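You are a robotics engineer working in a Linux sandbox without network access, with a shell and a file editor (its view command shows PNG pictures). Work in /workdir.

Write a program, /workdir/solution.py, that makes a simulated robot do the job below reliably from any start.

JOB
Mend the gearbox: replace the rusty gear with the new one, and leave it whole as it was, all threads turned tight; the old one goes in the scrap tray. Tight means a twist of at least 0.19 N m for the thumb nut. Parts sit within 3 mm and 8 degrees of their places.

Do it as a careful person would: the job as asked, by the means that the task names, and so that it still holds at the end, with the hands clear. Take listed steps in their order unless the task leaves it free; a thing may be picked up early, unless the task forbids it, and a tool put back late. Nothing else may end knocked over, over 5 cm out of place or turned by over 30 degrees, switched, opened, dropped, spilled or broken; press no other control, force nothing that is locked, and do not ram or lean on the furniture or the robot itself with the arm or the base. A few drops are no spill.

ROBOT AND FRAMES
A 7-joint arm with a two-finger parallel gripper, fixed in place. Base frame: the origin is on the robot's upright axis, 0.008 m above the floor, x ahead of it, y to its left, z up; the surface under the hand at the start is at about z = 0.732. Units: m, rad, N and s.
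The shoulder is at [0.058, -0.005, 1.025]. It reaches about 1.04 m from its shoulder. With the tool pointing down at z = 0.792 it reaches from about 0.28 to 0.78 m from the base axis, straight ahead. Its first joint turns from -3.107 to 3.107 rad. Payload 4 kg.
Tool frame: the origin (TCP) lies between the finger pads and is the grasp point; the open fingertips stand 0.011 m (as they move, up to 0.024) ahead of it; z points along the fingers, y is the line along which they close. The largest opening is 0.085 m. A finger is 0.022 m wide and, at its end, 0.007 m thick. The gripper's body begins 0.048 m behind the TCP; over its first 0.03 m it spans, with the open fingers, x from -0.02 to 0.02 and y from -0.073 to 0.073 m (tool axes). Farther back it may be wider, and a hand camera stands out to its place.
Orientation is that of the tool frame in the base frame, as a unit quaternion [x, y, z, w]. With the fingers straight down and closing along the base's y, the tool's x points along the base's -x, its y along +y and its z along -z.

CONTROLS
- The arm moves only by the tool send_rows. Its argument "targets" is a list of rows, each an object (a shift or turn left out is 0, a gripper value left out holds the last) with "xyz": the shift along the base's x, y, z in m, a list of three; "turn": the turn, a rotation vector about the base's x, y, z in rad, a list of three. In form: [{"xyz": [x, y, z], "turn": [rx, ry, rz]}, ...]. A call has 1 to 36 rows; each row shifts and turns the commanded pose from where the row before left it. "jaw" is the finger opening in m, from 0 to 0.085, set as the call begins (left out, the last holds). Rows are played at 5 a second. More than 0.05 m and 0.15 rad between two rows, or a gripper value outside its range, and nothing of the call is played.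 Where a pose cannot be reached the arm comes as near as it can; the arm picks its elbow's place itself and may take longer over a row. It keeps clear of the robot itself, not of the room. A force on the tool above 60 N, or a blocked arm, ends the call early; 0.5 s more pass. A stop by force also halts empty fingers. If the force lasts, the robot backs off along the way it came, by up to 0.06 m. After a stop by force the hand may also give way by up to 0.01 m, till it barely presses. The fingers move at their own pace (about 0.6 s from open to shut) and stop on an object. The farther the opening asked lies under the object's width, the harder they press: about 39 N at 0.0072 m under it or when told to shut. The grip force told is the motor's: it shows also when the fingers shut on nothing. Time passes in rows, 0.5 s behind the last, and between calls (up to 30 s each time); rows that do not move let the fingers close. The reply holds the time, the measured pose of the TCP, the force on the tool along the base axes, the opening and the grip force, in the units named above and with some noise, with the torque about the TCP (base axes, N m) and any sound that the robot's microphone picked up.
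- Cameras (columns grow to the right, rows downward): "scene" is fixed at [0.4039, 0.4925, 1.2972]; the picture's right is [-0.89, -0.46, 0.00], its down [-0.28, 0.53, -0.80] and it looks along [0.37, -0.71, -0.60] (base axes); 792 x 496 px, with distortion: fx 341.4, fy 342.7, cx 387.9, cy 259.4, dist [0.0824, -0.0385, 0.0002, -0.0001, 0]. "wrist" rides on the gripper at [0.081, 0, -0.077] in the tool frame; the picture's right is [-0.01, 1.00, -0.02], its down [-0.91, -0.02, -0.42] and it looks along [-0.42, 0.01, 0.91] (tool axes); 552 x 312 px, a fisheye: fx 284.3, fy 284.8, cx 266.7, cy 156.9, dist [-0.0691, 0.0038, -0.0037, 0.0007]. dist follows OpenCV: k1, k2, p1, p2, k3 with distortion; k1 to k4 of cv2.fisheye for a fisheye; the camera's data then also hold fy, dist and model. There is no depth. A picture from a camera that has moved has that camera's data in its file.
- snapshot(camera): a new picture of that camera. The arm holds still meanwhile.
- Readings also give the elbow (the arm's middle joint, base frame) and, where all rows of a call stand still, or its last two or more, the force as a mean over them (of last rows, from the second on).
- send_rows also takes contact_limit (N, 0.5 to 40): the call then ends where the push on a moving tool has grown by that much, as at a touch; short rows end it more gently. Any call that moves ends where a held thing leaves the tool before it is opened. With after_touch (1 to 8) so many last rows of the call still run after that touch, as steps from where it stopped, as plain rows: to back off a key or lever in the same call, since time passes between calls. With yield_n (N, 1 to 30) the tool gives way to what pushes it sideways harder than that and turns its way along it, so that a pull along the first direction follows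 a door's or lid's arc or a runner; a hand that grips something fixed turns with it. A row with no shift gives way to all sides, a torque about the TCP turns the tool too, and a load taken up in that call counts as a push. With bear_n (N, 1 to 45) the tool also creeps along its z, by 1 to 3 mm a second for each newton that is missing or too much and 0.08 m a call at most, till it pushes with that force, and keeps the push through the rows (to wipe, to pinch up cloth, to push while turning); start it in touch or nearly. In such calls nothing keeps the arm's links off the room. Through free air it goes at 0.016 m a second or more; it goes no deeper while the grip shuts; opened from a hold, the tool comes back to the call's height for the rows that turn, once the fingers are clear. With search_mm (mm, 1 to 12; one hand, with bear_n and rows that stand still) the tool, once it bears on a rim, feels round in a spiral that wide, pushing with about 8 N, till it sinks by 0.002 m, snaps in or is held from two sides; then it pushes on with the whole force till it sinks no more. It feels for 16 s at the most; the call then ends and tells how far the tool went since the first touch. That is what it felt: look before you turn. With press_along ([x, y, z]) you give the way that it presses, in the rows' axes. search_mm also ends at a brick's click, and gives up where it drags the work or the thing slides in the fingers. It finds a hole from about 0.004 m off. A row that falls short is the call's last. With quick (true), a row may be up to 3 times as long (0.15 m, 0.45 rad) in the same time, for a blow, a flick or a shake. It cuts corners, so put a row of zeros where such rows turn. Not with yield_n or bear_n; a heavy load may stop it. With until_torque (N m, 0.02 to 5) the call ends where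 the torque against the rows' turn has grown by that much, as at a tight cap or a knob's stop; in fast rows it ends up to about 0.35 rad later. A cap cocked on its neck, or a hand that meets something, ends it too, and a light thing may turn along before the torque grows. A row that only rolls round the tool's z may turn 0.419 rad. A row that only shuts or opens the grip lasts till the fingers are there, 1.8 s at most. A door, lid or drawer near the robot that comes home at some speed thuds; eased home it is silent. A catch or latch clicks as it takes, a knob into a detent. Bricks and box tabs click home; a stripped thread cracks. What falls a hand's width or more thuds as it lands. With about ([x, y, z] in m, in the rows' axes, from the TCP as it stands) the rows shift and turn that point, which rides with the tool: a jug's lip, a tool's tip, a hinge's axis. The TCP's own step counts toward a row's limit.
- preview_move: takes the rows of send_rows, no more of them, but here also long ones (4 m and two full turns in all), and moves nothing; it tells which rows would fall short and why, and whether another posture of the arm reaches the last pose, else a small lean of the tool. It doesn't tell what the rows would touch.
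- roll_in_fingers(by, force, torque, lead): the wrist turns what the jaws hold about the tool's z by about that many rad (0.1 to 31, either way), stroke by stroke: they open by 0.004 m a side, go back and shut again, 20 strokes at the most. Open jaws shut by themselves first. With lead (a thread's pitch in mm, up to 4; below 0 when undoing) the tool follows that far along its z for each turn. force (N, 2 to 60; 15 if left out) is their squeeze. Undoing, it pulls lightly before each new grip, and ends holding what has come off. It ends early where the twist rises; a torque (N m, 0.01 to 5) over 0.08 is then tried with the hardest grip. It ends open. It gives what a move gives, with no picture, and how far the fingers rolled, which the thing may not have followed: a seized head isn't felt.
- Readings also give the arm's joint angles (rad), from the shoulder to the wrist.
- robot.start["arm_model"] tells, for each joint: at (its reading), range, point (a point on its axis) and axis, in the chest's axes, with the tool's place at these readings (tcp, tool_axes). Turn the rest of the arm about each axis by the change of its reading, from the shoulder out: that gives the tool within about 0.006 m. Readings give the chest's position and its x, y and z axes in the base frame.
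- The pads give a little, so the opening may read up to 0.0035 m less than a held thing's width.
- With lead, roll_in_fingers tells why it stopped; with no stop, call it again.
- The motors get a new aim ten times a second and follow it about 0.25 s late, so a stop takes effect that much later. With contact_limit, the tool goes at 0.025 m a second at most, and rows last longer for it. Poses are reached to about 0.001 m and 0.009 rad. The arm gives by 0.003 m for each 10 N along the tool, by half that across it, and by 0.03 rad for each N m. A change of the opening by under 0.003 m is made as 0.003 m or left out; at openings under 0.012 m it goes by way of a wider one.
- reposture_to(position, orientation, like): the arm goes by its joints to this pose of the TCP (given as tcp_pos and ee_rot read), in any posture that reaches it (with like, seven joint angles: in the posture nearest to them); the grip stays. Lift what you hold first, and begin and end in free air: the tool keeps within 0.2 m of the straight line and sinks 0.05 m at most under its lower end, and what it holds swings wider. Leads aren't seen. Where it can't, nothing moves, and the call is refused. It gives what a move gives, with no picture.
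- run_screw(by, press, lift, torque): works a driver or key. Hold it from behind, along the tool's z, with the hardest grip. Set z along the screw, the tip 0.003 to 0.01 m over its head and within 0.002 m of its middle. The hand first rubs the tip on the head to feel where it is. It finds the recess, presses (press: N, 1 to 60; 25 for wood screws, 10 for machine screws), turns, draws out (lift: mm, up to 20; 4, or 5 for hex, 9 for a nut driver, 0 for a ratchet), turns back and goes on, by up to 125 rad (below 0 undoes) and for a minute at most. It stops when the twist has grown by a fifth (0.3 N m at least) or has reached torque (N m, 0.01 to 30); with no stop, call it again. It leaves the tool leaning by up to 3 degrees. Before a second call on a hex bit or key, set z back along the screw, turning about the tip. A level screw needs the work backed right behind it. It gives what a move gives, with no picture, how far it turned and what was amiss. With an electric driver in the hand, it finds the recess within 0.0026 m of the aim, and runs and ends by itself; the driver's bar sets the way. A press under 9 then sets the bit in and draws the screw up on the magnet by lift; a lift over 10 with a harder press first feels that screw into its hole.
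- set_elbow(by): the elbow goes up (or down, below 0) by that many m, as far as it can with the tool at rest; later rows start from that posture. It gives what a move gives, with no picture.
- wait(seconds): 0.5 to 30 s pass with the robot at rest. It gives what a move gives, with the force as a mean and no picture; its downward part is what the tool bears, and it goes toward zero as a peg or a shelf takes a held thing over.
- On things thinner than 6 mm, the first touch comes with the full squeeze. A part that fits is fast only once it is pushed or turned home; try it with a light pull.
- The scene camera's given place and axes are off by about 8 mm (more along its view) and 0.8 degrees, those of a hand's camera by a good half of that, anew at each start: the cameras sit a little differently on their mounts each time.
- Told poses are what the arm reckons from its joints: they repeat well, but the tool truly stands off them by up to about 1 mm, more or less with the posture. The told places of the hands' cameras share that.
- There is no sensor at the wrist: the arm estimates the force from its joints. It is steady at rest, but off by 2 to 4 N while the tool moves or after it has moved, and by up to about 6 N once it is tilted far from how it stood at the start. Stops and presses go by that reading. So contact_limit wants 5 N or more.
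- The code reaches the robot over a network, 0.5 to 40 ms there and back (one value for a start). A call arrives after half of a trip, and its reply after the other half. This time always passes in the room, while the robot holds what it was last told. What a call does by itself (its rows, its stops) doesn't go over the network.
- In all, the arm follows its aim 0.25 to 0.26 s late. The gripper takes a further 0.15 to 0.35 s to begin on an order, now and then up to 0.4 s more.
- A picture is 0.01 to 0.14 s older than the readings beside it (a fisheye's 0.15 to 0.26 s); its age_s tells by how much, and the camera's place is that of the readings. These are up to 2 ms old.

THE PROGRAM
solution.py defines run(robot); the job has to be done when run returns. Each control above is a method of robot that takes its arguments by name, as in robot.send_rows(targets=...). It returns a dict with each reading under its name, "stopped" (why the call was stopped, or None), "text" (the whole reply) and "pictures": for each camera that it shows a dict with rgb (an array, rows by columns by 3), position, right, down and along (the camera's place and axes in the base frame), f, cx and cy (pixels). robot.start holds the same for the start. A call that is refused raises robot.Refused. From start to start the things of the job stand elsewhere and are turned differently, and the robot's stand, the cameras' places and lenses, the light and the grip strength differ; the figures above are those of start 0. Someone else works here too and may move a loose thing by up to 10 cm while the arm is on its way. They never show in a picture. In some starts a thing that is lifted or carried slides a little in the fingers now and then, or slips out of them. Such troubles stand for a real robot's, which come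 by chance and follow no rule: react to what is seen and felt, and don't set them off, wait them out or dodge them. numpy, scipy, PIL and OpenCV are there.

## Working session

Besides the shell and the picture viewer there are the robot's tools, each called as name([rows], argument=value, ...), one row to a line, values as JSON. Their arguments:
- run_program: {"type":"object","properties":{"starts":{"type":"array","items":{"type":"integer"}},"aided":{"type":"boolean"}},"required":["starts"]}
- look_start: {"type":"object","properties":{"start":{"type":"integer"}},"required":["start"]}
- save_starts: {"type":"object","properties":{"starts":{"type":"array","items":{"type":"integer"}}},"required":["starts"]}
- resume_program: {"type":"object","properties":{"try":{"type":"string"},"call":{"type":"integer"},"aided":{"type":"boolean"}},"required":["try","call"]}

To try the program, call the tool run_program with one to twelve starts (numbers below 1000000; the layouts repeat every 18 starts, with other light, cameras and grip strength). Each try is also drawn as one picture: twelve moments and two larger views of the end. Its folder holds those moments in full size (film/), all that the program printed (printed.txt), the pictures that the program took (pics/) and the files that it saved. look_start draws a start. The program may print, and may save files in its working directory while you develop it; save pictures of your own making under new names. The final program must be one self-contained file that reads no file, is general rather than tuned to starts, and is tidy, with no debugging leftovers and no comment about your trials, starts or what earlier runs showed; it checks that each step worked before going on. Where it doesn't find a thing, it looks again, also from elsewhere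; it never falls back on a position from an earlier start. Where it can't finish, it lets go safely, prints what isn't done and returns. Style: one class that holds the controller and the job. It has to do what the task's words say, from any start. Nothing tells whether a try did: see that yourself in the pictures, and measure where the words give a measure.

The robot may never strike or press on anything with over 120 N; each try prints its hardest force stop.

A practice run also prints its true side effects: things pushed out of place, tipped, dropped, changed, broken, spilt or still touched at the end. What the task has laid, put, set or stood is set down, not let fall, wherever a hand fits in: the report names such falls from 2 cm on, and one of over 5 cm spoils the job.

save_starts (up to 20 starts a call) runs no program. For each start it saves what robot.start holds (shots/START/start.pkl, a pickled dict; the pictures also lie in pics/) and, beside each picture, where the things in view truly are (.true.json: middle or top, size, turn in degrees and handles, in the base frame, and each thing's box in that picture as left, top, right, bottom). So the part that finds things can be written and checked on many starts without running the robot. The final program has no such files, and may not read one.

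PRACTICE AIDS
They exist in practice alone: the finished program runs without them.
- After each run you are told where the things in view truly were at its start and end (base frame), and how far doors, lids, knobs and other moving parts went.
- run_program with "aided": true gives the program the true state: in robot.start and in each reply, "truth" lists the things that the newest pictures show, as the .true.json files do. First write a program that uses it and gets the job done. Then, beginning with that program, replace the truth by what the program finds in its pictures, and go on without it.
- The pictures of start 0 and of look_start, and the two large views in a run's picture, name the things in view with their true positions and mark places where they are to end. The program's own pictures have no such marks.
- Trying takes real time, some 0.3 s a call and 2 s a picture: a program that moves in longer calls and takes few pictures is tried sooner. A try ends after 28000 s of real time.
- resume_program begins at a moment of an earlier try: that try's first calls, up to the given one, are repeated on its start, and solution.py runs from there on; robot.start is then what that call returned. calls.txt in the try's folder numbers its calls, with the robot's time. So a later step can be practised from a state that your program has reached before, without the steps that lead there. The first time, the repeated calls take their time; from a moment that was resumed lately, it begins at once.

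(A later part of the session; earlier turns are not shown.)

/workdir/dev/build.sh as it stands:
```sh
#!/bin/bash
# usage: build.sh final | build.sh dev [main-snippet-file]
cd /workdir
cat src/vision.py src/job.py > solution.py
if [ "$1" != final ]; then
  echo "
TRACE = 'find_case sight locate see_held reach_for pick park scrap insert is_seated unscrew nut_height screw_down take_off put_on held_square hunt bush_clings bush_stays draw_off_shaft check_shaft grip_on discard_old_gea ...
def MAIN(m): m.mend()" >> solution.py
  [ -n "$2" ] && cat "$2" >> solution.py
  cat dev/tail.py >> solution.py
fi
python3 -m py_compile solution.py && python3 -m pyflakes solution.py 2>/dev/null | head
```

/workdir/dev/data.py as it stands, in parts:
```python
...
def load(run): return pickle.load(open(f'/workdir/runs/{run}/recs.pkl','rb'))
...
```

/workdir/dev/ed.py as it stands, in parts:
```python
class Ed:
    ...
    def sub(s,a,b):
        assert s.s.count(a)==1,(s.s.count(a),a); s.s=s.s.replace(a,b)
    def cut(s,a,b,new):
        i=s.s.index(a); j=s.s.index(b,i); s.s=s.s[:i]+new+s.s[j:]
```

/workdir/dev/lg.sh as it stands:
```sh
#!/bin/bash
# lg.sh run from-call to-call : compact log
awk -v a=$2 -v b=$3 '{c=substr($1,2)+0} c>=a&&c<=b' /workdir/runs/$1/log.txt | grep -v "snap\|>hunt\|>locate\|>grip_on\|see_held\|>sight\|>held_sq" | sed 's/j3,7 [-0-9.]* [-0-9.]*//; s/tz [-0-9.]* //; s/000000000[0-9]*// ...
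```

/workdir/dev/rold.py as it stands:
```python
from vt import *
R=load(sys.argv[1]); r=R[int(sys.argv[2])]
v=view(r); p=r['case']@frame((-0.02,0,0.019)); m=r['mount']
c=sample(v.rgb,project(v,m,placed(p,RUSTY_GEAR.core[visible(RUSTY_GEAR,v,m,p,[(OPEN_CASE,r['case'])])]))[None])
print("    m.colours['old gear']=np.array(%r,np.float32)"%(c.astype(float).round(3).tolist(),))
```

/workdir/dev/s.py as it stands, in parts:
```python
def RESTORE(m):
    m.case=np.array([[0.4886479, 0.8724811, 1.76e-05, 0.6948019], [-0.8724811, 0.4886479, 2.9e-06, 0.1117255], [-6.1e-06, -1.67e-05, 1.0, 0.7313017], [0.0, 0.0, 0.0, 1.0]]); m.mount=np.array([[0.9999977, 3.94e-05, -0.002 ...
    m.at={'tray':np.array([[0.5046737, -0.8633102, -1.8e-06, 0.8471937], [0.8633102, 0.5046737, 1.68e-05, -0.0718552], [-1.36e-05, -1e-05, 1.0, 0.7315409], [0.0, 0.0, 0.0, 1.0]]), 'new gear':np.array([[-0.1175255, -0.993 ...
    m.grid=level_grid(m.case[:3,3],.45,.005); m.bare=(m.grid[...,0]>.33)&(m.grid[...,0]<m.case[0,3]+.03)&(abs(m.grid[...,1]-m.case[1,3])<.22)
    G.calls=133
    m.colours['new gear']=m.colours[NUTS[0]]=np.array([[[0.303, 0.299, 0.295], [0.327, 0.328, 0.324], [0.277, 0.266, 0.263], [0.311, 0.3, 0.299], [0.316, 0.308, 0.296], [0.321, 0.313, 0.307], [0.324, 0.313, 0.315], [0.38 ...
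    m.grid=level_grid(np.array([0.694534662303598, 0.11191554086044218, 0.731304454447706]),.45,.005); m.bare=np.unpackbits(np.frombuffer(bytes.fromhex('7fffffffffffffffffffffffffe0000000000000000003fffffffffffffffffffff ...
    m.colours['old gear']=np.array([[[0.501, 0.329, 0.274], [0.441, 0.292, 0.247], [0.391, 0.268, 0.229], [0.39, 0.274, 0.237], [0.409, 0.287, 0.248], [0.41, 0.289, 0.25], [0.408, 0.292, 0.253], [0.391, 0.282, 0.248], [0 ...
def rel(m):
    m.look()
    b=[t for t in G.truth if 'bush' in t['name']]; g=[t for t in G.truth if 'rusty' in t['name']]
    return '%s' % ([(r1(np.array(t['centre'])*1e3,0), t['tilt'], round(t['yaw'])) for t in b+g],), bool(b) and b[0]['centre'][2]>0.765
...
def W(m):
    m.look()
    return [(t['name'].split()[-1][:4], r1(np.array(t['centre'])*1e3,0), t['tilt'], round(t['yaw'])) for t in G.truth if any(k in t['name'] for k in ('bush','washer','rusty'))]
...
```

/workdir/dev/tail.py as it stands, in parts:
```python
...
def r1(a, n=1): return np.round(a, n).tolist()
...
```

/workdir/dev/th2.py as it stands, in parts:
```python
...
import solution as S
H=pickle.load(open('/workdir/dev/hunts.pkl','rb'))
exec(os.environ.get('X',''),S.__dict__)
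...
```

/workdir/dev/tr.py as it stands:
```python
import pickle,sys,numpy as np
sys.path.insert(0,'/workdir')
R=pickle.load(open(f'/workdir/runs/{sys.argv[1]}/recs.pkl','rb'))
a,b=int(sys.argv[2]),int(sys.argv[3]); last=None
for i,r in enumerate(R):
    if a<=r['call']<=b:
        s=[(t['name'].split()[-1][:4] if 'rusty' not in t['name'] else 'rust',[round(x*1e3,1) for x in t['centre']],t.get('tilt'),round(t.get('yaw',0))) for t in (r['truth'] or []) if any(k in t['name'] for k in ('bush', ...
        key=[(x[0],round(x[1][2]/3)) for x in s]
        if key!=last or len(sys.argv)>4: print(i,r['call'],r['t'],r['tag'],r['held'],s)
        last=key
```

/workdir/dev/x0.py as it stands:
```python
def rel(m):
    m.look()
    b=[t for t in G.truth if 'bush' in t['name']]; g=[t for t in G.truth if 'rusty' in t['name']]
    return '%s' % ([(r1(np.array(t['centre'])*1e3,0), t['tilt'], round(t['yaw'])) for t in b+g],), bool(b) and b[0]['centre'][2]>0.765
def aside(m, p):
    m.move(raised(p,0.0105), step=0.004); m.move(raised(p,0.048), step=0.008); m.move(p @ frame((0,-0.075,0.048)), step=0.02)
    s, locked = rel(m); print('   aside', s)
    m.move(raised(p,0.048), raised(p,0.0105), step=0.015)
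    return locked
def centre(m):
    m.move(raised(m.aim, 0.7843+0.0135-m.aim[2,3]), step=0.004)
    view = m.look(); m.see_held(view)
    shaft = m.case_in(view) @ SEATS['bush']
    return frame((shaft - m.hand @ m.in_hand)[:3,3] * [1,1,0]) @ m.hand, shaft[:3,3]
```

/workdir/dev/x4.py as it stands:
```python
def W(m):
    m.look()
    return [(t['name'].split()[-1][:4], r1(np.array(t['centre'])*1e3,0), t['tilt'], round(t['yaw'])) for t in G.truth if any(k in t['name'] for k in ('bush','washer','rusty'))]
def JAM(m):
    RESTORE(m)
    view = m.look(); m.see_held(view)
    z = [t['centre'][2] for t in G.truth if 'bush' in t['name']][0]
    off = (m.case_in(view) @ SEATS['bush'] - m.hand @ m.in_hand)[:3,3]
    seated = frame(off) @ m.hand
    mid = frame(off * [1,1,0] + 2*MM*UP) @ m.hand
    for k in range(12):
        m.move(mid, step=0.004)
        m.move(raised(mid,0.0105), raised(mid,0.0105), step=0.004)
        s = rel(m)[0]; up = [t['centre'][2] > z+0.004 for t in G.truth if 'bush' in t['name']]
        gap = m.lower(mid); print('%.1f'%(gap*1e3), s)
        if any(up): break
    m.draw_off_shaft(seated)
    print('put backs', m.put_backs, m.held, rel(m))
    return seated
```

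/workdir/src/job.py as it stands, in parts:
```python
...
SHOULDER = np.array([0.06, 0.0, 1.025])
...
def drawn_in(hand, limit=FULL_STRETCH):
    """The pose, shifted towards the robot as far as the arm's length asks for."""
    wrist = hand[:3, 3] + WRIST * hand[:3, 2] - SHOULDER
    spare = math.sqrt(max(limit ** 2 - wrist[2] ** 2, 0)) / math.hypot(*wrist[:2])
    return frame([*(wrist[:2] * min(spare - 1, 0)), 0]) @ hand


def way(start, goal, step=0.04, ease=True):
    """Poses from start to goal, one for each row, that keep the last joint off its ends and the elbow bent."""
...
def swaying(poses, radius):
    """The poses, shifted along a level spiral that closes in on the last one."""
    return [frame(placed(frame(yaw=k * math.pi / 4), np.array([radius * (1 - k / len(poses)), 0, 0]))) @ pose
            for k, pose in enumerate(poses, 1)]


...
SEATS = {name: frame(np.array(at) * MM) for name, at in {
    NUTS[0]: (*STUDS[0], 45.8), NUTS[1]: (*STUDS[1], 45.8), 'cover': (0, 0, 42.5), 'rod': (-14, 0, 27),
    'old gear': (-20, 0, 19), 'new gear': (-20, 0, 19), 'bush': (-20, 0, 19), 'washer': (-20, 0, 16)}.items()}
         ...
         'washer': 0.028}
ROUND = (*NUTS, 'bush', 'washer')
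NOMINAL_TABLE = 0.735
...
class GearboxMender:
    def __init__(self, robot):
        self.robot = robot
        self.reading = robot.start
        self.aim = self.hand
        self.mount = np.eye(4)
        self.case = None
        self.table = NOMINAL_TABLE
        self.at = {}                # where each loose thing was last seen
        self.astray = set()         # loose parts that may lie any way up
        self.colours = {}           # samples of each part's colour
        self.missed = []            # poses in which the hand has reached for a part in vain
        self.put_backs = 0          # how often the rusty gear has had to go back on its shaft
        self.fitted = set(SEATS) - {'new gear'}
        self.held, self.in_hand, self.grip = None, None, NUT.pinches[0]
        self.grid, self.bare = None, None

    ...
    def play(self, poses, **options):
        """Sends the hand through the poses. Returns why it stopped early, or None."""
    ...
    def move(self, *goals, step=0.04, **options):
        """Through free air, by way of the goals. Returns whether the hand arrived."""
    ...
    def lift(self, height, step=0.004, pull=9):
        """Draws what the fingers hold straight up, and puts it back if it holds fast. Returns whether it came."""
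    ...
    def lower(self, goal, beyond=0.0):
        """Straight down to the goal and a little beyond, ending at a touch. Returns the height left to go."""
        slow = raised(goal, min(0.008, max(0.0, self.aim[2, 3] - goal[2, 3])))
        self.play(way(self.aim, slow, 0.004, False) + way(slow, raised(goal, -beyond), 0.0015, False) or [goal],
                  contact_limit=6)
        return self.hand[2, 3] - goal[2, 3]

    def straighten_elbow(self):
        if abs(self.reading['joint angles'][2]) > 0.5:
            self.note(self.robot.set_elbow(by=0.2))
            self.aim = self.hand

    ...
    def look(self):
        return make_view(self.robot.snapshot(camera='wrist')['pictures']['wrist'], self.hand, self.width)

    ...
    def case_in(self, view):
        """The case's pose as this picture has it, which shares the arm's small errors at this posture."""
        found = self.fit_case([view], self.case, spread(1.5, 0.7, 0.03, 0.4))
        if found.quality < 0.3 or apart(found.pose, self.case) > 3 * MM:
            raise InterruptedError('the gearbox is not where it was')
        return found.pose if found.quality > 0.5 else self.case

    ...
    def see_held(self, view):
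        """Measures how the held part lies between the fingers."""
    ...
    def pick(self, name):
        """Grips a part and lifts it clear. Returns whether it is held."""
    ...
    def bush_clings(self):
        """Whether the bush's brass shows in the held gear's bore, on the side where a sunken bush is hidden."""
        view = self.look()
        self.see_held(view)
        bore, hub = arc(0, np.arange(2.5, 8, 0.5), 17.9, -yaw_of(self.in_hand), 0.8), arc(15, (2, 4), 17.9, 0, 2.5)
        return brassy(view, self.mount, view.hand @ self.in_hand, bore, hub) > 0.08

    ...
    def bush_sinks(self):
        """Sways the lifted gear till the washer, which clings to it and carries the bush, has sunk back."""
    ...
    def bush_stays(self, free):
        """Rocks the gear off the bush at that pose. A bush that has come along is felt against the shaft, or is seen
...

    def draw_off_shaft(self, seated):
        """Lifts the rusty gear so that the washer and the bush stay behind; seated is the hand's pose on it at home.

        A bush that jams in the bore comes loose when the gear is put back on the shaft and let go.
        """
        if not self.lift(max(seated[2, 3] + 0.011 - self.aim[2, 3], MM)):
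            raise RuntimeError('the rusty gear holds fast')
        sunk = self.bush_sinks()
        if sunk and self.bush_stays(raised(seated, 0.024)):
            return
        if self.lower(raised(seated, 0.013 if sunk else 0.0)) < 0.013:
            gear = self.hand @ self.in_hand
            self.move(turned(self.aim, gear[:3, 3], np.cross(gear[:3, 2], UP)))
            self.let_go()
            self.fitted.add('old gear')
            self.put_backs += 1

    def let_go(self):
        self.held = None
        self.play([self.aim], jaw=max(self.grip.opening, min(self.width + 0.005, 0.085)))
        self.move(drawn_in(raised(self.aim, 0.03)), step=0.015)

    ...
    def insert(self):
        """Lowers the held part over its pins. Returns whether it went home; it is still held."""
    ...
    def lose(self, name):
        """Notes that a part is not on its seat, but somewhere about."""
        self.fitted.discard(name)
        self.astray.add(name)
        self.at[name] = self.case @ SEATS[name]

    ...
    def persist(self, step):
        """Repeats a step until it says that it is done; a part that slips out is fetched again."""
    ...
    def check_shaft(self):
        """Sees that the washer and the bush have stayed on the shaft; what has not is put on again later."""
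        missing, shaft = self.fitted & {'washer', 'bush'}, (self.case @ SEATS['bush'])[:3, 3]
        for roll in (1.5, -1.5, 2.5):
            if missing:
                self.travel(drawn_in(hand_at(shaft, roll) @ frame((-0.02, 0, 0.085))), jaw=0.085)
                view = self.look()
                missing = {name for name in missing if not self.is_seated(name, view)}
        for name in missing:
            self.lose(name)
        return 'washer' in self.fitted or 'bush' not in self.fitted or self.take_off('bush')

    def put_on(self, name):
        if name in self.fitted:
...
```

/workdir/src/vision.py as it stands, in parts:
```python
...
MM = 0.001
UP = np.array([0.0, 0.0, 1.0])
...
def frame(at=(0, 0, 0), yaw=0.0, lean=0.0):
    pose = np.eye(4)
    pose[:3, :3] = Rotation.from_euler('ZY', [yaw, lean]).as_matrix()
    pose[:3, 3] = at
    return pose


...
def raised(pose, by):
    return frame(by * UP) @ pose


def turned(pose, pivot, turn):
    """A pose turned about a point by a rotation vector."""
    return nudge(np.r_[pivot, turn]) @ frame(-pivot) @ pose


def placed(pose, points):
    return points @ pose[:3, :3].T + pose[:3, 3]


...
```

```bash
cd /workdir; dev/lg.sh 083_start164 139 212 220 | grep "HUNT\|PLAN\|send\|fit RUSTY\|<\|!\|in hand" | grep -v "0.085" | cut -c1-150 | head -100; python3 dev/tr.py 083_start164 139 212 all | cut -c1-200
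```

```text
139 HUNT old gear 0.98 [685.9,127.3,770.0] tilt 28 [([0.686,0.126,0.775],28)]
139 PLAN old gear 38 roll 1.94 tilt 0.06 pinch [-6.0,-0.0,-21.0]
140 send 9 {'jaw': 0.038} p [694.5,113.4,825.1] e [0.4,-0.1,0.6] f [-0.7,2.0,-0.2] w 0.0384 
141 fit RUSTY 1 q 0.66 d [0.2,-0.3,0.0,0.0,-0.0,1.3] at [684.2,129.3,766.9]
142 send 5 p [694.0,112.9,816.8] e [0.2,-0.3,0.2] f [0.1,-0.2,-1.7] w 0.0384 
143 send 10 {'cl': 6} p [693.9,113.1,797.7] e [0.1,-0.1,1.1] f [0.6,0.1,-1.1] w 0.0384 
144 send 1 {'jaw': 0.0} p [693.8,112.9,797.5] e [-0.0,-0.3,0.9] f [-0.3,-0.5,-1.5] w 0.0295 
145 send 5 {'cl': 9} p [693.8,112.9,797.8] e [-0.0,-0.3,0.2] f [0.0,-0.1,-1.6] w 0.0295 
145 <lift True
146 fit RUSTY 1 q 0.12 d [-1.5,-0.4,2.3,0.1,-1.9,1.2] at [688.3,122.2,756.0]
146 in hand [-10.8,0.6,1.8,0.1,24.6,0.5]
146 <bush_clings False
147 send 5 p [693.9,113.2,805.1] e [0.1,-0.0,1.0] f [-1.5,-0.9,-4.8] w 0.0295 
148 send 36 p [693.7,113.2,805.2] e [-0.1,-0.0,1.1] f [-0.5,0.4,-3.3] w 0.0295 
149 send 10 p [692.2,112.3,805.5] e [3.6,2.0,1.4] f [4.5,2.8,-3.0] w 0.0295 
150 send 20 p [694.3,113.1,804.8] e [0.5,-0.1,0.7] f [-4.0,0.0,-3.7] w 0.0295 
150 <bush_stays False
151 send 7 {'cl': 6} p [693.9,112.9,797.7] e [0.1,-0.3,4.6] f [-0.4,-1.8,0.1] w 0.0295 stopped in row 7: TOUCH
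152 send 8 p [686.0,126.8,802.4] e [0.2,-0.1,-0.3] f [0.2,-1.6,-5.0] w 0.0295 
153 send 1 {'jaw': 0.038} p [686.4,127.0,803.7] e [0.6,0.1,1.0] f [-0.9,-0.2,-2.0] w 0.0379 
154 send 6 p [686.3,126.4,833.1] e [0.5,-0.5,0.4] f [-1.3,-0.1,-2.6] w 0.0379 
154 <pick False
154 <discard_old_gear False
156 send 6 p [686.4,126.9,863.0] e [0.5,0.1,0.2] f [-1.5,0.1,-2.3] w 0.0379 
161 send 14 {'jaw': 0.038} p [687.9,123.7,812.1] e [-0.1,-0.3,0.3] f [-0.9,-0.5,-1.2] w 0.0376 
162 fit RUSTY 1 q 0.13 d [-0.1,0.1,-0.0,-0.0,-0.0,2.2] at [684.6,129.4,749.8]
162 <pick False
162 <discard_old_gear False
164 send 6 p [687.9,123.8,842.0] e [-0.1,-0.2,0.1] f [-0.6,-0.5,-1.9] w 0.0376 
169 send 14 {'jaw': 0.038} p [687.6,123.8,811.9] e [-0.4,-0.5,0.1] f [-2.2,0.7,-1.6] w 0.0376 
170 fit RUSTY 1 q 0.1 d [-0.1,0.1,-0.0,-0.0,-0.0,2.6] at [684.8,129.4,749.9]
170 <pick False
170 <discard_old_gear False
172 send 6 p [687.7,123.6,842.4] e [-0.2,-0.6,0.6] f [0.1,0.6,-3.1] w 0.0376 
177 send 14 {'jaw': 0.038} p [687.7,124.0,811.7] e [-0.3,-0.0,-0.1] f [-0.1,0.2,-1.1] w 0.0376 
178 fit RUSTY 1 q 0.16 d [-0.0,0.1,-0.0,-0.0,-0.0,3.1] at [684.9,129.4,750.1]
178 <pick False
178 <discard_old_gear False
180 send 6 p [688.0,124.1,842.2] e [0.1,0.1,0.4] f [-0.2,0.6,-3.0] w 0.0379 
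187 send 18 p [684.5,128.9,891.4] e [-0.6,-0.4,0.1] f [-1.0,-2.0,-1.8] w 0.0848 
189 send 32 p [684.7,129.2,891.6] e [-0.4,-0.1,0.3] f [-1.2,0.3,-2.1] w 0.0848 
190 HUNT old gear 0.99 [685.5,128.5,766.5] tilt 10 [([0.686,0.129,0.772],10)]
190 PLAN old gear 38 roll 1.78 tilt 0.0 pinch [-0.0,-0.0,-22.0]
191 send 9 {'jaw': 0.038} p [688.1,122.8,824.3] e [-0.4,-0.0,-0.5] f [-1.5,0.0,-0.5] w 0.0379 
192 fit RUSTY 1 q 0.75 d [0.0,-0.1,0.0,0.0,0.0,-1.3] at [684.5,129.9,762.6]
193 send 5 p [688.2,122.0,817.8] e [-0.1,-0.6,0.9] f [-2.0,1.1,-0.8] w 0.0379 
194 send 10 {'cl': 6} p [688.1,122.2,797.6] e [-0.2,-0.4,0.7] f [-1.9,-0.5,-1.4] w 0.0379 
195 send 1 {'jaw': 0.0} p [688.1,122.2,797.3] e [-0.2,-0.4,0.4] f [-1.9,-0.4,-1.4] w 0.03 
196 send 5 {'cl': 9} p [688.0,122.2,797.7] e [-0.3,-0.4,-0.2] f [-2.0,-0.3,-1.4] w 0.03 
196 <lift True
197 fit RUSTY 1 q 0.52 d [-2.8,0.6,2.7,0.4,3.1,-0.5] at [688.7,124.3,756.1]
197 in hand [-2.6,0.1,-1.1,-0.1,9.6,-0.8]
197 <bush_clings False
198 send 6 p [687.9,122.5,809.0] e [-0.4,-0.1,0.4] f [-0.3,-1.2,-3.8] w 0.03 
199 send 36 p [687.9,122.3,808.9] e [-0.4,-0.3,0.3] f [0.1,0.0,-2.6] w 0.03 
200 send 10 p [686.9,121.6,810.0] e [3.8,1.9,1.4] f [7.5,3.1,-5.7] w 0.03 
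201 send 20 p [688.2,122.7,809.0] e [-0.1,0.1,0.4] f [-1.2,-1.9,-4.9] w 0.03 
201 <bush_stays False
202 send 7 {'cl': 6} p [688.3,122.4,797.7] e [-0.0,-0.2,0.1] f [-2.7,1.5,-3.4] w 0.03 
203 send 5 p [686.4,127.2,799.3] e [0.1,-0.8,0.8] f [-1.1,-1.5,-4.1] w 0.03 
204 send 1 {'jaw': 0.038} p [686.6,127.3,799.7] e [0.3,-0.6,1.1] f [-1.5,-1.2,-2.1] w 0.0384 
205 send 6 p [686.1,127.1,829.6] e [-0.2,-0.8,1.0] f [-0.9,0.2,-1.9] w 0.0384 
205 <pick False
205 <discard_old_gear False
207 send 6 p [686.3,127.6,859.6] e [0.0,-0.1,0.8] f [-1.6,0.0,-1.8] w 0.0384 
2 139 411.5 hunt None [('wash', [684.0, 130.0, 749.0], 0, -62), ('bush', [685.0, 129.0, 761.0], 2, -62), ('rust', [686.0, 126.0, 775.0], 28, -62)]
3 141 425.4 reach_for None [('wash', [684.0, 130.0, 749.0], 0, -62), ('bush', [685.0, 129.0, 761.0], 2, -62), ('rust', [686.0, 126.0, 775.0], 28, -62)]
4 146 432.3 bush_clings old gear [('wash', [685.0, 130.0, 749.0], 0, -61), ('bush', [685.0, 130.0, 761.0], 1, -61), ('rust', [687.0, 126.0, 775.0], 28, -61)]
5 155 455.7  None [('bush', [685.0, 129.0, 761.0], 0, -60), ('rust', [686.0, 129.0, 772.0], 10, -62)]
6 158 463.6 follow_case None [('bush', [685.0, 129.0, 761.0], 0, -60), ('rust', [686.0, 129.0, 772.0], 10, -62)]
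7 160 467.7 follow_case None [('bush', [685.0, 129.0, 761.0], 0, -60), ('rust', [686.0, 129.0, 772.0], 10, -62)]
8 162 472.0 reach_for None [('bush', [685.0, 129.0, 761.0], 0, -60), ('rust', [686.0, 129.0, 772.0], 10, -62)]
9 163 472.0  None [('bush', [685.0, 129.0, 761.0], 0, -60), ('rust', [686.0, 129.0, 772.0], 10, -62)]
10 166 480.1 follow_case None [('bush', [685.0, 129.0, 761.0], 0, -60), ('rust', [686.0, 129.0, 772.0], 10, -62)]
11 168 484.2 follow_case None [('bush', [685.0, 129.0, 761.0], 0, -60), ('rust', [686.0, 129.0, 772.0], 10, -62)]
12 170 488.7 reach_for None [('bush', [685.0, 129.0, 761.0], 0, -60), ('rust', [686.0, 129.0, 772.0], 10, -62)]
13 171 488.7  None [('bush', [685.0, 129.0, 761.0], 0, -60), ('rust', [686.0, 129.0, 772.0], 10, -62)]
14 174 496.7 follow_case None [('bush', [685.0, 129.0, 761.0], 0, -60), ('rust', [686.0, 129.0, 772.0], 10, -62)]
15 176 500.9 follow_case None [('bush', [685.0, 129.0, 761.0], 0, -60), ('rust', [686.0, 129.0, 772.0], 10, -62)]
16 178 505.2 reach_for None [('bush', [685.0, 129.0, 761.0], 0, -60), ('rust', [686.0, 129.0, 772.0], 10, -62)]
17 179 505.2  None [('bush', [685.0, 129.0, 761.0], 0, -60), ('rust', [686.0, 129.0, 772.0], 10, -62)]
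18 182 513.4 follow_case None [('bush', [685.0, 129.0, 761.0], 0, -60), ('rust', [686.0, 129.0, 772.0], 10, -62)]
19 184 517.5 follow_case None [('bush', [685.0, 129.0, 761.0], 0, -60), ('rust', [686.0, 129.0, 772.0], 10, -62)]
20 186 521.0 locate None [('bush', [685.0, 129.0, 761.0], 0, -60), ('rust', [686.0, 129.0, 772.0], 10, -62)]
21 188 525.1 hunt None [('bush', [685.0, 129.0, 761.0], 0, -60), ('rust', [686.0, 129.0, 772.0], 10, -62)]
22 190 532.1 hunt None [('bush', [685.0, 129.0, 761.0], 0, -60), ('rust', [686.0, 129.0, 772.0], 10, -62)]
23 192 547.0 reach_for None [('bush', [685.0, 129.0, 761.0], 0, -60), ('rust', [686.0, 129.0, 772.0], 10, -62)]
24 197 555.1 bush_clings old gear [('bush', [684.0, 129.0, 761.0], 0, -61), ('rust', [685.0, 129.0, 772.0], 10, -62)]
25 206 578.1  None [('bush', [685.0, 129.0, 761.0], 0, -61), ('rust', [685.0, 129.0, 771.0], 9, -62)]
26 209 585.4 follow_case None [('bush', [685.0, 129.0, 761.0], 0, -61), ('rust', [685.0, 129.0, 771.0], 9, -62)]
27 211 589.5 follow_case None [('bush', [685.0, 129.0, 761.0], 0, -61), ('rust', [685.0, 129.0, 771.0], 9, -62)]
28 212 589.5  None [('bush', [685.0, 129.0, 761.0], 0, -61), ('rust', [685.0, 129.0, 771.0], 9, -62)]
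```

```bash
cd /workdir; for r in 061_start174 062_start174 063_start174 065_start167; do echo "--- $r"; awk '/^def MAIN\(m\):$/{p=1} /development harness/{p=0} p' runs/$r/solution.py | cut -c1-190 | grep -v '^$' | tail -12; cut -c1-170 runs/$r/printed.txt | tail -12; done
```

```text
--- 061_start174
def MAIN(m):
    RESTORE(m)
    mid, shaft = centre(m)
    for deg in (12, 22, 6, 30, 45, 0):
        p = turned(mid, shaft, math.radians(deg)*UP)
        m.move(p if deg == 12 else raised(p,0.0105), step=0.004)
        print('\ntwist', deg, end=' ')
        for k in range(8):
            gap = m.lower(p); print(round(gap*1e3,1), end=' ')
            if k == 0: print(rel(m)[0], end=' ')
            if gap > 0.0015 and aside(m, p): return
            m.move(raised(p,0.0105), step=0.004)

twist 12 0.2 [([685.0, 270.0, 761.0], 0, -137), ([685.0, 270.0, 773.0], 1, -131)] 0.8 0.7 0.8 0.7 0.6 0.6 0.8 
twist 22 0.4 [([685.0, 270.0, 761.0], 1, -127), ([685.0, 269.0, 773.0], 0, -121)] 0.6 0.4 1.0 1.0 0.7 0.7 0.4 
twist 6 0.2 [([685.0, 270.0, 761.0], 1, -142), ([684.0, 270.0, 773.0], 0, -137)] 0.3 1.0 1.0 0.9 0.5 0.9 0.4 
twist 30 0.5 [([685.0, 270.0, 761.0], 0, -118), ([685.0, 269.0, 773.0], 0, -113)] 0.6 0.6 0.8 0.9 0.7 1.0 0.5 
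twist 45 1.1 [([685.0, 270.0, 762.0], 1, -102), ([685.0, 269.0, 773.0], 0, -98)] 0.7 0.5 1.1 0.9 0.6 0.6 0.7 
twist 0 0.8 [([685.0, 270.0, 761.0], 1, -148), ([685.0, 269.0, 773.0], 0, -143)] 0.3 0.7 0.5 1.3 0.6 0.2 0.7 sim 585.7 real 428 calls 240
--- 062_start174
        m.move(raised(mid,0.0105), step=0.004)
        gap = m.lower(mid); print(round(gap*1e3,1), end=' ')
        if gap > 0.0015 or locked:
            if not locked:
                locked = aside(m, mid); m.lower(mid)
            if locked:
                p = raised(mid, m.hand[2,3]-mid[2,3]-0.004)
                m.play(way(m.aim,p,0.002,False))
                m.play([turned(p, shaft, 0.2*(1-i/36)*math.sin(i*math.pi/4)*UP) for i in range(1,37)])
                print('dithered h %.1f'%((m.hand[2,3]-0.7843)*1e3), rel(m)[0])
                locked = aside(m, mid); tests += 1
                if tests > 6: return
   aside [([641.0, 331.0, 814.0], 0, -140), ([641.0, 330.0, 820.0], 0, -143)]
-0.5 dithered h 9.4 [([685.0, 270.0, 762.0], 0, -140), ([685.0, 270.0, 768.0], 0, -143)]
   aside [([641.0, 331.0, 814.0], 0, -140), ([640.0, 331.0, 820.0], 1, -143)]
0.2 dithered h 10.4 [([685.0, 270.0, 763.0], 0, -140), ([685.0, 270.0, 769.0], 0, -143)]
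   aside [([641.0, 331.0, 814.0], 0, -140), ([641.0, 331.0, 820.0], 0, -143)]
0.2 dithered h 9.7 [([685.0, 270.0, 762.0], 1, -139), ([685.0, 270.0, 768.0], 0, -143)]
   aside [([641.0, 331.0, 814.0], 1, -139), ([641.0, 331.0, 820.0], 0, -143)]
0.2 dithered h 10.0 [([685.0, 270.0, 762.0], 1, -140), ([685.0, 270.0, 769.0], 0, -143)]
   aside [([641.0, 331.0, 813.0], 1, -139), ([640.0, 331.0, 820.0], 0, -143)]
0.0 dithered h 9.9 [([685.0, 270.0, 762.0], 1, -140), ([684.0, 270.0, 769.0], 0, -143)]
   aside [([641.0, 331.0, 814.0], 1, -139), ([640.0, 330.0, 820.0], 0, -143)]
sim 732.3 real 647 calls 300
--- 063_start174
    m.move(raised(seated,0.062), raised(seated,0.05), step=0.02)
    free = raised(seated,0.024)
    m.lower(free)
    mouth = placed(free @ m.in_hand, 2 * MM * UP)
    for swing, ax in ((0.18,0),(0.25,0),(0.25,0),(0.32,0),(0.32,0)):
        axis = m.case[:3,ax]
        rows = [turned(free, mouth, swing*math.sin(k*math.pi/8)*axis) for k in range(1,33)]
        m.play(rows[:4]+rows[3:4]); print('   peak', m.reading['contact_force'], m.reading['wrist_torque'], rel(m)[0])
        m.play(rows[4:]+[free])
        s, locked = rel(m); print(swing, ax, s)
        if not locked: break
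    aside(m, raised(seated,0.0135))
   peak [0.2, -1.7, -0.8] [0.19, -0.09, -0.31] [([685.0, 271.0, 782.0], 10, -143)]
0.18 0 [([685.0, 270.0, 769.0], 3, -142), ([685.0, 270.0, 783.0], 1, -143)]
   peak [-1.5, 2.3, -0.5] [-0.08, 0.03, -0.37] [([685.0, 270.0, 768.0], 3, -143), ([684.0, 272.0, 783.0], 14, -143)]
0.25 0 [([685.0, 270.0, 770.0], 4, -142), ([685.0, 270.0, 783.0], 1, -143)]
   peak [-2.0, 3.0, 0.4] [-0.06, 0.18, -0.24] [([685.0, 270.0, 769.0], 4, -144), ([684.0, 272.0, 784.0], 14, -143)]
0.25 0 [([685.0, 270.0, 771.0], 4, -142), ([685.0, 270.0, 783.0], 1, -143)]
   peak [-3.7, 2.1, 0.1] [0.13, -0.04, -0.46] [([685.0, 270.0, 769.0], 3, -144), ([684.0, 272.0, 783.0], 17, -143)]
0.32 0 [([685.0, 270.0, 771.0], 5, -143), ([684.0, 270.0, 783.0], 1, -143)]
   peak [-1.2, 1.0, 0.9] [0.29, 0.08, -0.24] [([685.0, 270.0, 770.0], 4, -143), ([683.0, 272.0, 784.0], 18, -143)]
0.32 0 [([685.0, 270.0, 771.0], 5, -141), ([685.0, 271.0, 782.0], 1, -143)]
   aside [([641.0, 329.0, 810.0], 5, -141), ([641.0, 329.0, 821.0], 1, -143)]
sim 467.2 real 168 calls 162
--- 065_start167
    z = [t['centre'][2] for t in G.truth if 'bush' in t['name']][0]
    off = (m.case_in(view) @ SEATS['bush'] - m.hand @ m.in_hand)[:3,3] * [1,1,0]
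    mid = frame(off + 2*MM*UP) @ m.hand
    for k in range(16):
        m.move(mid, step=0.004)
        m.play([raised(mid,0.018)]*2)
        s = rel(m)[0]; up = [t['centre'][2] > z+0.004 for t in G.truth if 'bush' in t['name']]
        gap = m.lower(mid); print('%.1f'%(gap*1e3), end='; ')
        if gap > 0.0017 or any(up):
            print('STOP', s); aside(m, mid)
            if any(t['centre'][2] > z+0.004 for t in G.truth if 'bush' in t['name']): return
            m.lower(mid)
0.9; 0.8; STOP [([616.0, 276.0, 788.0], 0, -50), ([615.0, 276.0, 801.0], 0, -50)]
   aside [([559.0, 228.0, 819.0], 0, -50), ([559.0, 228.0, 831.0], 0, -50)]
sim 399.9 real 42 calls 144
```

```bash
cd /workdir; cat > dev/x9.py <<'EOF'
def ARM(m):
    RESTORE(m)
    view = m.look(); m.see_held(view)
    z = [t['centre'][2] for t in G.truth if 'bush' in t['name']][0]
    off = (m.case_in(view) @ SEATS['bush'] - m.hand @ m.in_hand)[:3,3]
    seated = frame(off) @ m.hand
    mid = frame(off * [1,1,0] + 2*MM*UP) @ m.hand
    for k in range(12):
        m.move(mid, step=0.004)
        m.move(raised(mid,0.0105), raised(mid,0.0105), step=0.004)
        s = rel(m)[0]; up = [t['centre'][2] > z+0.004 for t in G.truth if 'bush' in t['name']]
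        print(s)
        if any(up): return seated
        m.lower(mid)
def MAIN(m):
    seated = ARM(m)
    side = m.case[:3, 1] * math.copysign(1, m.case[:3, 1] @ (SHOULDER - seated[:3,3]))
    off = frame(5*MM*side) @ seated
    for h in (23,26,28,30,32,34):
        m.play(way(m.aim, raised(off, h*MM), 0.0007)+[raised(off, h*MM)])
        print(h, r1(side @ (m.hand-seated)[:3,3]*1e3), m.reading['contact_force'], rel(m)[0])
    m.move(raised(off,0.06)); print(W(m))
EOF
cat dev/r167.py dev/c167.py dev/x0.py dev/x4.py dev/x9.py > dev/s.py; dev/build.sh dev dev/s.py
```

```text
(no output)
```

resume_program(try="053_start167", call=130, aided=true)

```text
start 167: the program ran to its end; ended at 403 s after 22 calls; force stops 0; side effects: gb gear old is still touched; picture: runs/084_start167/film.png
truly, at the start (base frame, m): gear case middle [0.629, 0.26, 0.772], turned -50.0 degrees; gear middle [0.685, 0.55, 0.76], turned -46.0 degrees; drive pinion middle [0.593, 0.304, 0.781], turned -50.0 degrees; drive slider middle [0.671, 0.211, 0.769], turned -50.0 degrees; gear case cover middle [0.626, 0.264, 0.793], turned -50.0 degrees; thumb nut middle [0.565, 0.259, 0.795], turned -50.0 degrees; thumb nut middle [0.693, 0.262, 0.795], turned -50.0 degrees; scrap tray top [0.724, -0.007, 0.746], turned -91.0 degrees; scrap tray middle [0.724, -0.007, 0.754], turned -91.0 degrees
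truly, at the end (base frame, m): gear case middle [0.629, 0.261, 0.772], turned -50.0 degrees; thrust washer middle [0.617, 0.276, 0.759], turned -47.0 degrees; gear bush middle [0.613, 0.274, 0.818], turned -50.0 degrees; gear middle [0.685, 0.55, 0.76], turned -46.0 degrees; drive pinion middle [0.593, 0.304, 0.781], turned -50.0 degrees; drive slider middle [0.671, 0.211, 0.769], turned -50.0 degrees; connecting rod middle [0.59, 0.075, 0.746], turned -67.0 degrees; slider wiper middle [0.672, 0.209, 0.776], turned -50.0 degrees; gear case cover middle [0.49, 0.428, 0.751], turned -29.0 degrees; thumb nut middle [0.54, 0.171, 0.749], turned 152.0 degrees; thumb nut middle [0.494, 0.227, 0.749], turned 169.0 degrees; rusty gear middle [0.612, 0.273, 0.832], turned -50.0 degrees; gear board middle [0.672, 0.541, 0.75], turned -75.0 degrees; scrap tray middle [0.724, -0.007, 0.754], turned -91.0 degrees; gearbox leaflet middle [0.944, 0.332, 0.875], turned -91.0 degrees
[([616.0, 276.0, 794.0], 0, -50)]
[([616.0, 276.0, 781.0], 0, -50), ([616.0, 275.0, 793.0], 0, -50)]
23 2.0 [6.1, 2.7, -3.3] [([616.0, 276.0, 782.0], 3, -50), ([615.0, 275.0, 794.0], 1, -50)]
26 2.3 [4.7, 2.6, -2.7] [([616.0, 275.0, 785.0], 6, -50), ([615.0, 275.0, 798.0], 1, -50)]
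28 2.9 [4.0, 0.5, -2.3] [([615.0, 275.0, 787.0], 7, -49), ([614.0, 274.0, 800.0], 1, -50)]
30 3.2 [4.0, -0.3, -2.0] [([615.0, 275.0, 789.0], 7, -49), ([614.0, 274.0, 802.0], 1, -50)]
32 4.8 [1.8, -1.0, 0.6] [([614.0, 274.0, 791.0], 8, -50), ([613.0, 273.0, 804.0], 0, -50)]
34 5.4 [-0.5, -1.8, -1.6] [([613.0, 274.0, 792.0], 9, -50), ([612.0, 273.0, 805.0], 0, -50)]
[('wash', [617.0, 276.0, 759.0], 0, -47), ('bush', [613.0, 274.0, 818.0], 9, -50), ('gear', [612.0, 273.0, 832.0], 0, -50)]
sim 402.8 real 51 calls 152
```

```bash
cd /workdir/dev; cp ../src/job.py job_084.py; cat > /tmp/e.py <<'EOF'
import sys; sys.path.insert(0,'/workdir/dev')
from ed import Ed
with Ed('src/job.py') as e:
    e.cut("    def draw_off_shaft(self, seated):", "    def let_go(self):", '''    def put_back(self):
        """Pushes the held rusty gear home on its shaft again and lets go, unless it does not get onto the shaft."""
        gear = self.hand @ self.in_hand
        self.move(turned(self.aim, gear[:3, 3], np.cross(gear[:3, 2], UP)))
        home = raised(self.aim, (self.case @ SEATS['old gear'] - gear)[2, 3])
        for _ in range(3):
            gap = self.lower(home)
            if gap < 2 * MM:
                break
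            self.play(swaying([raised(home, gap - MM)] * 24, 2 * MM))
        if gap < 0.02:
            self.let_go()
            self.fitted.add('old gear')
            self.put_backs += 1

    def drive_bush_up(self):
        """Pushes the bush half way out at the held gear's top, over the pinion's spindle, so that it can be gripped."""
        self.move(drawn_in(raised(self.aim, 0.04)), step=0.008)
        for height in (0.012, 0.006):
            view = self.look()
            self.see_held(view)
            onto = frame(placed(self.case_in(view), SPINDLE) - (self.hand @ self.in_hand)[:3, 3]) @ self.hand
            self.move(raised(onto, height), step=0.015)
        self.bush_rise = 0.01 - self.lower(raised(onto, -0.01))
        self.move(raised(onto, 0.01), step=0.004)

    def draw_off_shaft(self, seated):
        """Lifts the rusty gear so that the washer and, unless it sticks, the bush stay behind; seated is the hand's
        pose on the gear at home."""
        if not self.lift(max(seated[2, 3] + 0.011 - self.aim[2, 3], MM)):
            raise RuntimeError('the rusty gear holds fast')
        if not self.bush_sinks():
            self.drive_bush_up()
        elif not self.bush_stays(raised(seated, 0.024)):
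            self.put_back()

''')
    e.sub("""        self.fitted = set(SEATS) - {'new gear'}
""", """        self.bush_rise = None       # how far up the bush has been driven in the rusty gear, if it sticks there
        self.fitted = set(SEATS) - {'new gear'}
""")
    e.sub("""        for name in missing:
            self.lose(name)
""", """        for name in missing:
            self.lose(name)
        if 'bush' in missing and self.bush_rise is not None:
            self.at['bush'] = raised(self.at['old gear'], self.bush_rise)
""")
    e.sub("""ROUND = (""", """SPINDLE = np.array([-57, 0, 58.6]) * MM     # the top of the pinion's spindle
ROUND = (""")
EOF
python3 /tmp/e.py; cd ..; sed -i 's/bush_stays draw_off_shaft/bush_stays put_back drive_bush_up draw_off_shaft/' dev/build.sh; cat > dev/x10.py <<'EOF'
def MAIN(m):
    seated = ARM(m)
    m.put_back(); print('put back', m.put_backs, W(m))
    def sinks():
        for k in range(3):
            if not m.bush_clings(): return True
            m.play(swaying([m.aim]*24, 1.5*MM))
        return False
    m.bush_sinks = sinks
    print(m.pick('old gear'), m.bush_rise, W(m))
    m.persist(m.discard_old_gear); print(W(m)); m.persist(m.check_shaft); print(m.fitted)
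    for k in range(3):
        r = m.put_on('bush'); print(r, W(m))
        if r: break
EOF
(cd dev; python3 rold.py 053_start167 25 >> c167.py); tail -1 dev/c167.py | cut -c1-150; cat dev/r167.py dev/c167.py dev/x0.py dev/x4.py dev/x9.py dev/x10.py > dev/s.py; dev/build.sh dev dev/s.py
```

```text
    m.colours['old gear']=np.array([[[0.554, 0.371, 0.266], [0.527, 0.355, 0.26], [0.473, 0.324, 0.242], [0.455, 0.323, 0.242], [0.444, 0.315, 0.248],
```

resume_program(try="053_start167", call=130, aided=true)

```text
start 167: the program ran to its end; ended at 1110 s after 249 calls; force stops 0; side effects: none; picture: runs/085_start167/film.png
truly, at the start (base frame, m): gear case middle [0.629, 0.26, 0.772], turned -50.0 degrees; gear middle [0.685, 0.55, 0.76], turned -46.0 degrees; drive pinion middle [0.593, 0.304, 0.781], turned -50.0 degrees; drive slider middle [0.671, 0.211, 0.769], turned -50.0 degrees; gear case cover middle [0.626, 0.264, 0.793], turned -50.0 degrees; thumb nut middle [0.565, 0.259, 0.795], turned -50.0 degrees; thumb nut middle [0.693, 0.262, 0.795], turned -50.0 degrees; scrap tray top [0.724, -0.007, 0.746], turned -91.0 degrees; scrap tray middle [0.724, -0.007, 0.754], turned -91.0 degrees
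truly, at the end (base frame, m): gear case middle [0.629, 0.261, 0.772], turned -50.0 degrees; thrust washer middle [0.616, 0.276, 0.759], turned -46.0 degrees; gear middle [0.685, 0.55, 0.76], turned -46.0 degrees; drive slider middle [0.671, 0.211, 0.769], turned -50.0 degrees; connecting rod middle [0.59, 0.075, 0.746], turned -67.0 degrees; gear case cover middle [0.49, 0.428, 0.751], turned -29.0 degrees; thumb nut middle [0.54, 0.171, 0.749], turned 152.0 degrees; thumb nut middle [0.494, 0.227, 0.749], turned 169.0 degrees; gear board middle [0.672, 0.541, 0.75], turned -75.0 degrees; gearbox leaflet middle [0.944, 0.332, 0.875], turned -91.0 degrees; scrap tray middle [0.724, -0.007, 0.754], turned -91.0 degrees
[([616.0, 275.0, 794.0], 0, -50)]
[([616.0, 276.0, 781.0], 0, -50), ([616.0, 276.0, 794.0], 0, -50)]
put back 1 [('wash', [616.0, 276.0, 759.0], 0, -47), ('bush', [616.0, 276.0, 771.0], 0, -50), ('gear', [616.0, 276.0, 770.0], 0, -50)]
True -0.0013648820279836913 [('wash', [616.0, 276.0, 759.0], 0, -46), ('bush', [592.0, 304.0, 821.0], 0, -50), ('gear', [592.0, 304.0, 820.0], 0, -49)]
[('wash', [616.0, 276.0, 759.0], 0, -46), ('bush', [723.0, -7.0, 756.0], 0, -80), ('gear', [723.0, -7.0, 755.0], 0, -79)]
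{'washer'}
False [('wash', [616.0, 276.0, 759.0], 0, -46), ('gear', [723.0, -7.0, 755.0], 0, -79)]
False [('wash', [616.0, 276.0, 759.0], 0, -46), ('gear', [723.0, -7.0, 755.0], 0, -79)]
False [('wash', [616.0, 276.0, 759.0], 0, -46), ('gear', [723.0, -7.0, 755.0], 0, -79)]
sim 1109.5 real 834 calls 379
```

```bash
cd /workdir; a=$(grep -m1 ">drive_bush" runs/085_start167/log.txt | sed 's/^\[\([0-9]*\).*/\1/'); dev/lg.sh 085_start167 $a $((a+9)) 220 | cut -c1-170; dev/lg.sh 085_start167 $a 400 220 | grep "HUNT\|PLAN\|<pick" | cut -c1-150 | head -20; python3 - <<EOF
import pickle
R=pickle.load(open('/workdir/runs/085_start167/recs.pkl','rb'))
for i,r in enumerate(R):
    if r['tag']=='drive_bush_up':
        print(i,[(t['name'],t['centre'],t['size'],t['foot_top_z']) for t in r['truth'] if any(k in t['name'] for k in ('pinion','rusty'))], r['case'][2,3])
EOF
```

```text
155 send 24 p [620.5,272.3,806.0] e [0.2,0.3,0.2] f [0.9,-2.6,-1.4] w 0.03 
155 >drive_bush_up [] old gear
156 send 9 p [620.1,272.8,847.0] e [-0.2,0.8,1.2] f [-0.6,-1.9,-2.5] w 0.03 
157 fit RUSTY 1 q 0.56 d [-0.8,0.1,-1.0,0.3,4.5,0.2] at [621.3,272.7,805.9]
157 in hand [0.0,0.2,-0.8,-0.0,0.0,-1.5]
157 fit OPEN 1 q 0.92 d [0.2,-0.1,0.3,-0.0,0.0,-0.1] at [629.5,261.1,742.6]
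158 send 6 p [596.3,300.7,847.8] e [-0.3,0.6,0.4] f [0.6,-0.3,-1.2] w 0.03 
159 fit RUSTY 1 q 0.85 d [-2.8,0.1,0.9,-0.9,5.5,0.5] at [594.2,304.0,811.3]
159 in hand [0.3,0.5,-1.0,-0.0,0.1,-1.7]
159 fit OPEN 1 q 0.79 d [0.5,-0.4,-0.5,-0.0,-0.0,-0.2] at [629.5,260.7,741.8]
160 send 5 p [596.0,300.1,840.7] e [-0.2,0.4,-0.2] f [0.9,-1.7,-1.6] w 0.03 
161 send 8 {'cl': 6} p [596.5,300.1,836.3] e [0.3,0.4,11.4] f [1.2,-1.2,0.4] w 0.03 stopped in row 4: TOUCH
162 send 6 p [596.4,300.2,845.1] e [0.2,0.5,0.2] f [0.7,-0.7,-2.4] w 0.03 
162 <pick True
163 >discard_old_gear [] old gear
163 >pick ['old gear'] old gear
163 <pick True
163 >scrap [] old gear
164 send 23 p [725.0,-12.1,836.4] e [-0.1,-0.4,-0.2] f [1.4,-1.7,-1.2] w 0.03 
162 <pick True
163 <pick True
184 HUNT bush 0.95 [693.4,213.3,778.9] tilt 37 [([0.723,-0.007,0.756],0)]
190 HUNT bush 0.56 [629.0,467.3,751.5] tilt 34 []
196 HUNT bush 0.0 [588.5,85.2,756.2] tilt 0 [([0.723,-0.007,0.756],0)]
202 HUNT bush 0.64 [642.6,453.7,750.5] tilt 32 [([0.723,-0.007,0.756],0)]
208 HUNT bush 0.5 [644.9,459.4,753.3] tilt 89 []
214 HUNT bush 0.82 [684.1,-402.4,762.5] tilt 41 [([0.723,-0.007,0.756],0)]
220 HUNT bush 0.48 [806.5,-307.4,749.0] tilt 61 []
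226 HUNT bush 0.54 [836.3,-304.6,746.7] tilt 82 []
232 HUNT bush 0.86 [716.2,231.4,760.0] tilt 55 [([0.723,-0.007,0.756],0)]
238 HUNT bush 0.78 [629.5,502.2,754.3] tilt 37 []
238 PLAN bush 24 roll 0.93 tilt 0.16 pinch [0.0,-0.0,-20.0]
240 <pick False
247 HUNT bush 0.11 [628.5,505.5,756.7] tilt 38 []
253 HUNT bush 0.67 [683.9,547.5,773.5] tilt 44 []
259 HUNT bush 0.54 [685.0,551.8,759.9] tilt 0 []
265 HUNT bush 0.62 [684.3,551.5,760.5] tilt 0 [([0.723,-0.007,0.756],0)]
271 HUNT bush 0.54 [684.6,551.5,760.6] tilt 0 []
277 HUNT bush 0.68 [671.3,530.8,765.4] tilt 46 []
8 [('drive pinion', [0.593, 0.304, 0.781], [0.024, 0.024, 0.041], [0.761, 0.802]), ('rusty gear', [0.616, 0.277, 0.821], [0.055, 0.055, 0.018], [0.812, 0.831])] 0.7423003
9 [('drive pinion', [0.593, 0.304, 0.781], [0.024, 0.024, 0.041], [0.761, 0.802]), ('rusty gear', [0.592, 0.305, 0.822], [0.055, 0.055, 0.018], [0.813, 0.831])] 0.7423003
```

```bash
cd /workdir/dev; cat > /tmp/e.py <<'EOF'
import sys; sys.path.insert(0,'/workdir/dev')
from ed import Ed
with Ed('src/job.py') as e:
    e.cut("        home = raised(self.aim, (self.case @ SEATS['old gear']", "            self.let_go()\n            self.fitted.add('old gear')", """        if self.work_down(raised(self.aim, (self.case @ SEATS['old gear'] - gear)[2, 3])) < 0.02:
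""")
    e.sub("0.01 - self.lower(raised(onto, -0.01))", "0.01 - self.work_down(raised(onto, -0.01))")
    e.sub("    def straighten_elbow(self):", '''    def work_down(self, goal):
        """Down to the goal, swaying where the held part catches on an edge. Returns the height left to go."""
        gap = self.lower(goal)
        for sway in (1.5, 2, 2.5):
            if gap > 2 * MM:
                self.play(swaying([raised(goal, gap - 1.5 * MM)] * 32, sway * MM))
                gap = self.lower(goal)
        return gap

    def straighten_elbow(self):''')
EOF
python3 /tmp/e.py; cd ..; cat > dev/x10.py <<'EOF'
def MAIN(m):
    seated = ARM(m)
    m.put_back(); print('put back', m.put_backs, W(m))
    def sinks():
        for k in range(2):
            if not m.bush_clings(): return True
            m.play(swaying([m.aim]*24, 1.5*MM))
        return False
    m.bush_sinks = sinks
    print(m.pick('old gear'), m.bush_rise, W(m))
    if not m.bush_rise or m.bush_rise < 0.003: return
    m.persist(m.discard_old_gear); print(W(m))
EOF
cat dev/r167.py dev/c167.py dev/x0.py dev/x4.py dev/x9.py dev/x10.py > dev/s.py; dev/build.sh dev dev/s.py; cd dev; python3 k.py 085_start167:8:9
```

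```text
(no output)
```

resume_program(try="053_start167", call=130, aided=true)

```text
start 167: the program ran to its end; ended at 459 s after 42 calls; force stops 0; side effects: none; picture: runs/086_start167/film.png
truly, at the start (base frame, m): gear case middle [0.629, 0.26, 0.772], turned -50.0 degrees; gear middle [0.685, 0.55, 0.76], turned -46.0 degrees; drive pinion middle [0.593, 0.304, 0.781], turned -50.0 degrees; drive slider middle [0.671, 0.211, 0.769], turned -50.0 degrees; gear case cover middle [0.626, 0.264, 0.793], turned -50.0 degrees; thumb nut middle [0.565, 0.259, 0.795], turned -50.0 degrees; thumb nut middle [0.693, 0.262, 0.795], turned -50.0 degrees; scrap tray top [0.724, -0.007, 0.746], turned -91.0 degrees; scrap tray middle [0.724, -0.007, 0.754], turned -91.0 degrees
truly, at the end (base frame, m): gear case middle [0.629, 0.261, 0.772], turned -50.0 degrees; thrust washer middle [0.617, 0.276, 0.759], turned -46.0 degrees; gear bush middle [0.723, -0.007, 0.765], turned -79.0 degrees; gear middle [0.685, 0.55, 0.76], turned -46.0 degrees; drive pinion middle [0.593, 0.304, 0.781], turned -50.0 degrees; drive slider middle [0.671, 0.211, 0.769], turned -50.0 degrees; connecting rod middle [0.59, 0.075, 0.746], turned -67.0 degrees; slider wiper middle [0.672, 0.209, 0.776], turned -50.0 degrees; gear case cover middle [0.49, 0.428, 0.751], turned -29.0 degrees; thumb nut middle [0.54, 0.171, 0.749], turned 152.0 degrees; thumb nut middle [0.494, 0.227, 0.749], turned 169.0 degrees; rusty gear middle [0.723, -0.007, 0.755], turned -80.0 degrees; scrap tray top [0.724, -0.007, 0.746], turned -91.0 degrees; scrap tray middle [0.724, -0.007, 0.754], turned -91.0 degrees; green work t-shirt middle [0.853, -0.22, 0.802],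 its own corners (two of the hem, then the upper outer ends) [[0.881, -0.134, 0.749], [0.866, -0.175, 0.748], [0.803, -0.149, 0.765], [0.82, -0.142, 0.748]], the middle of its top edge [0.846, -0.239, 0.843], 10% lying open; small laundry basket middle [0.849, -0.227, 0.787], turned -86.0 degrees
[([616.0, 275.0, 794.0], 0, -50)]
[([616.0, 276.0, 781.0], 0, -50), ([616.0, 276.0, 794.0], 0, -50)]
put back 1 [('wash', [617.0, 276.0, 759.0], 0, -47), ('bush', [616.0, 276.0, 771.0], 0, -50), ('gear', [616.0, 276.0, 770.0], 0, -50)]
True 0.008497163889516926 [('wash', [617.0, 276.0, 759.0], 0, -46), ('bush', [593.0, 304.0, 830.0], 3, -49), ('gear', [592.0, 304.0, 820.0], 0, -49)]
[('wash', [617.0, 276.0, 759.0], 0, -46), ('bush', [723.0, -7.0, 765.0], 3, -79), ('gear', [723.0, -7.0, 755.0], 0, -80)]
sim 456.4 real 146 calls 172
```

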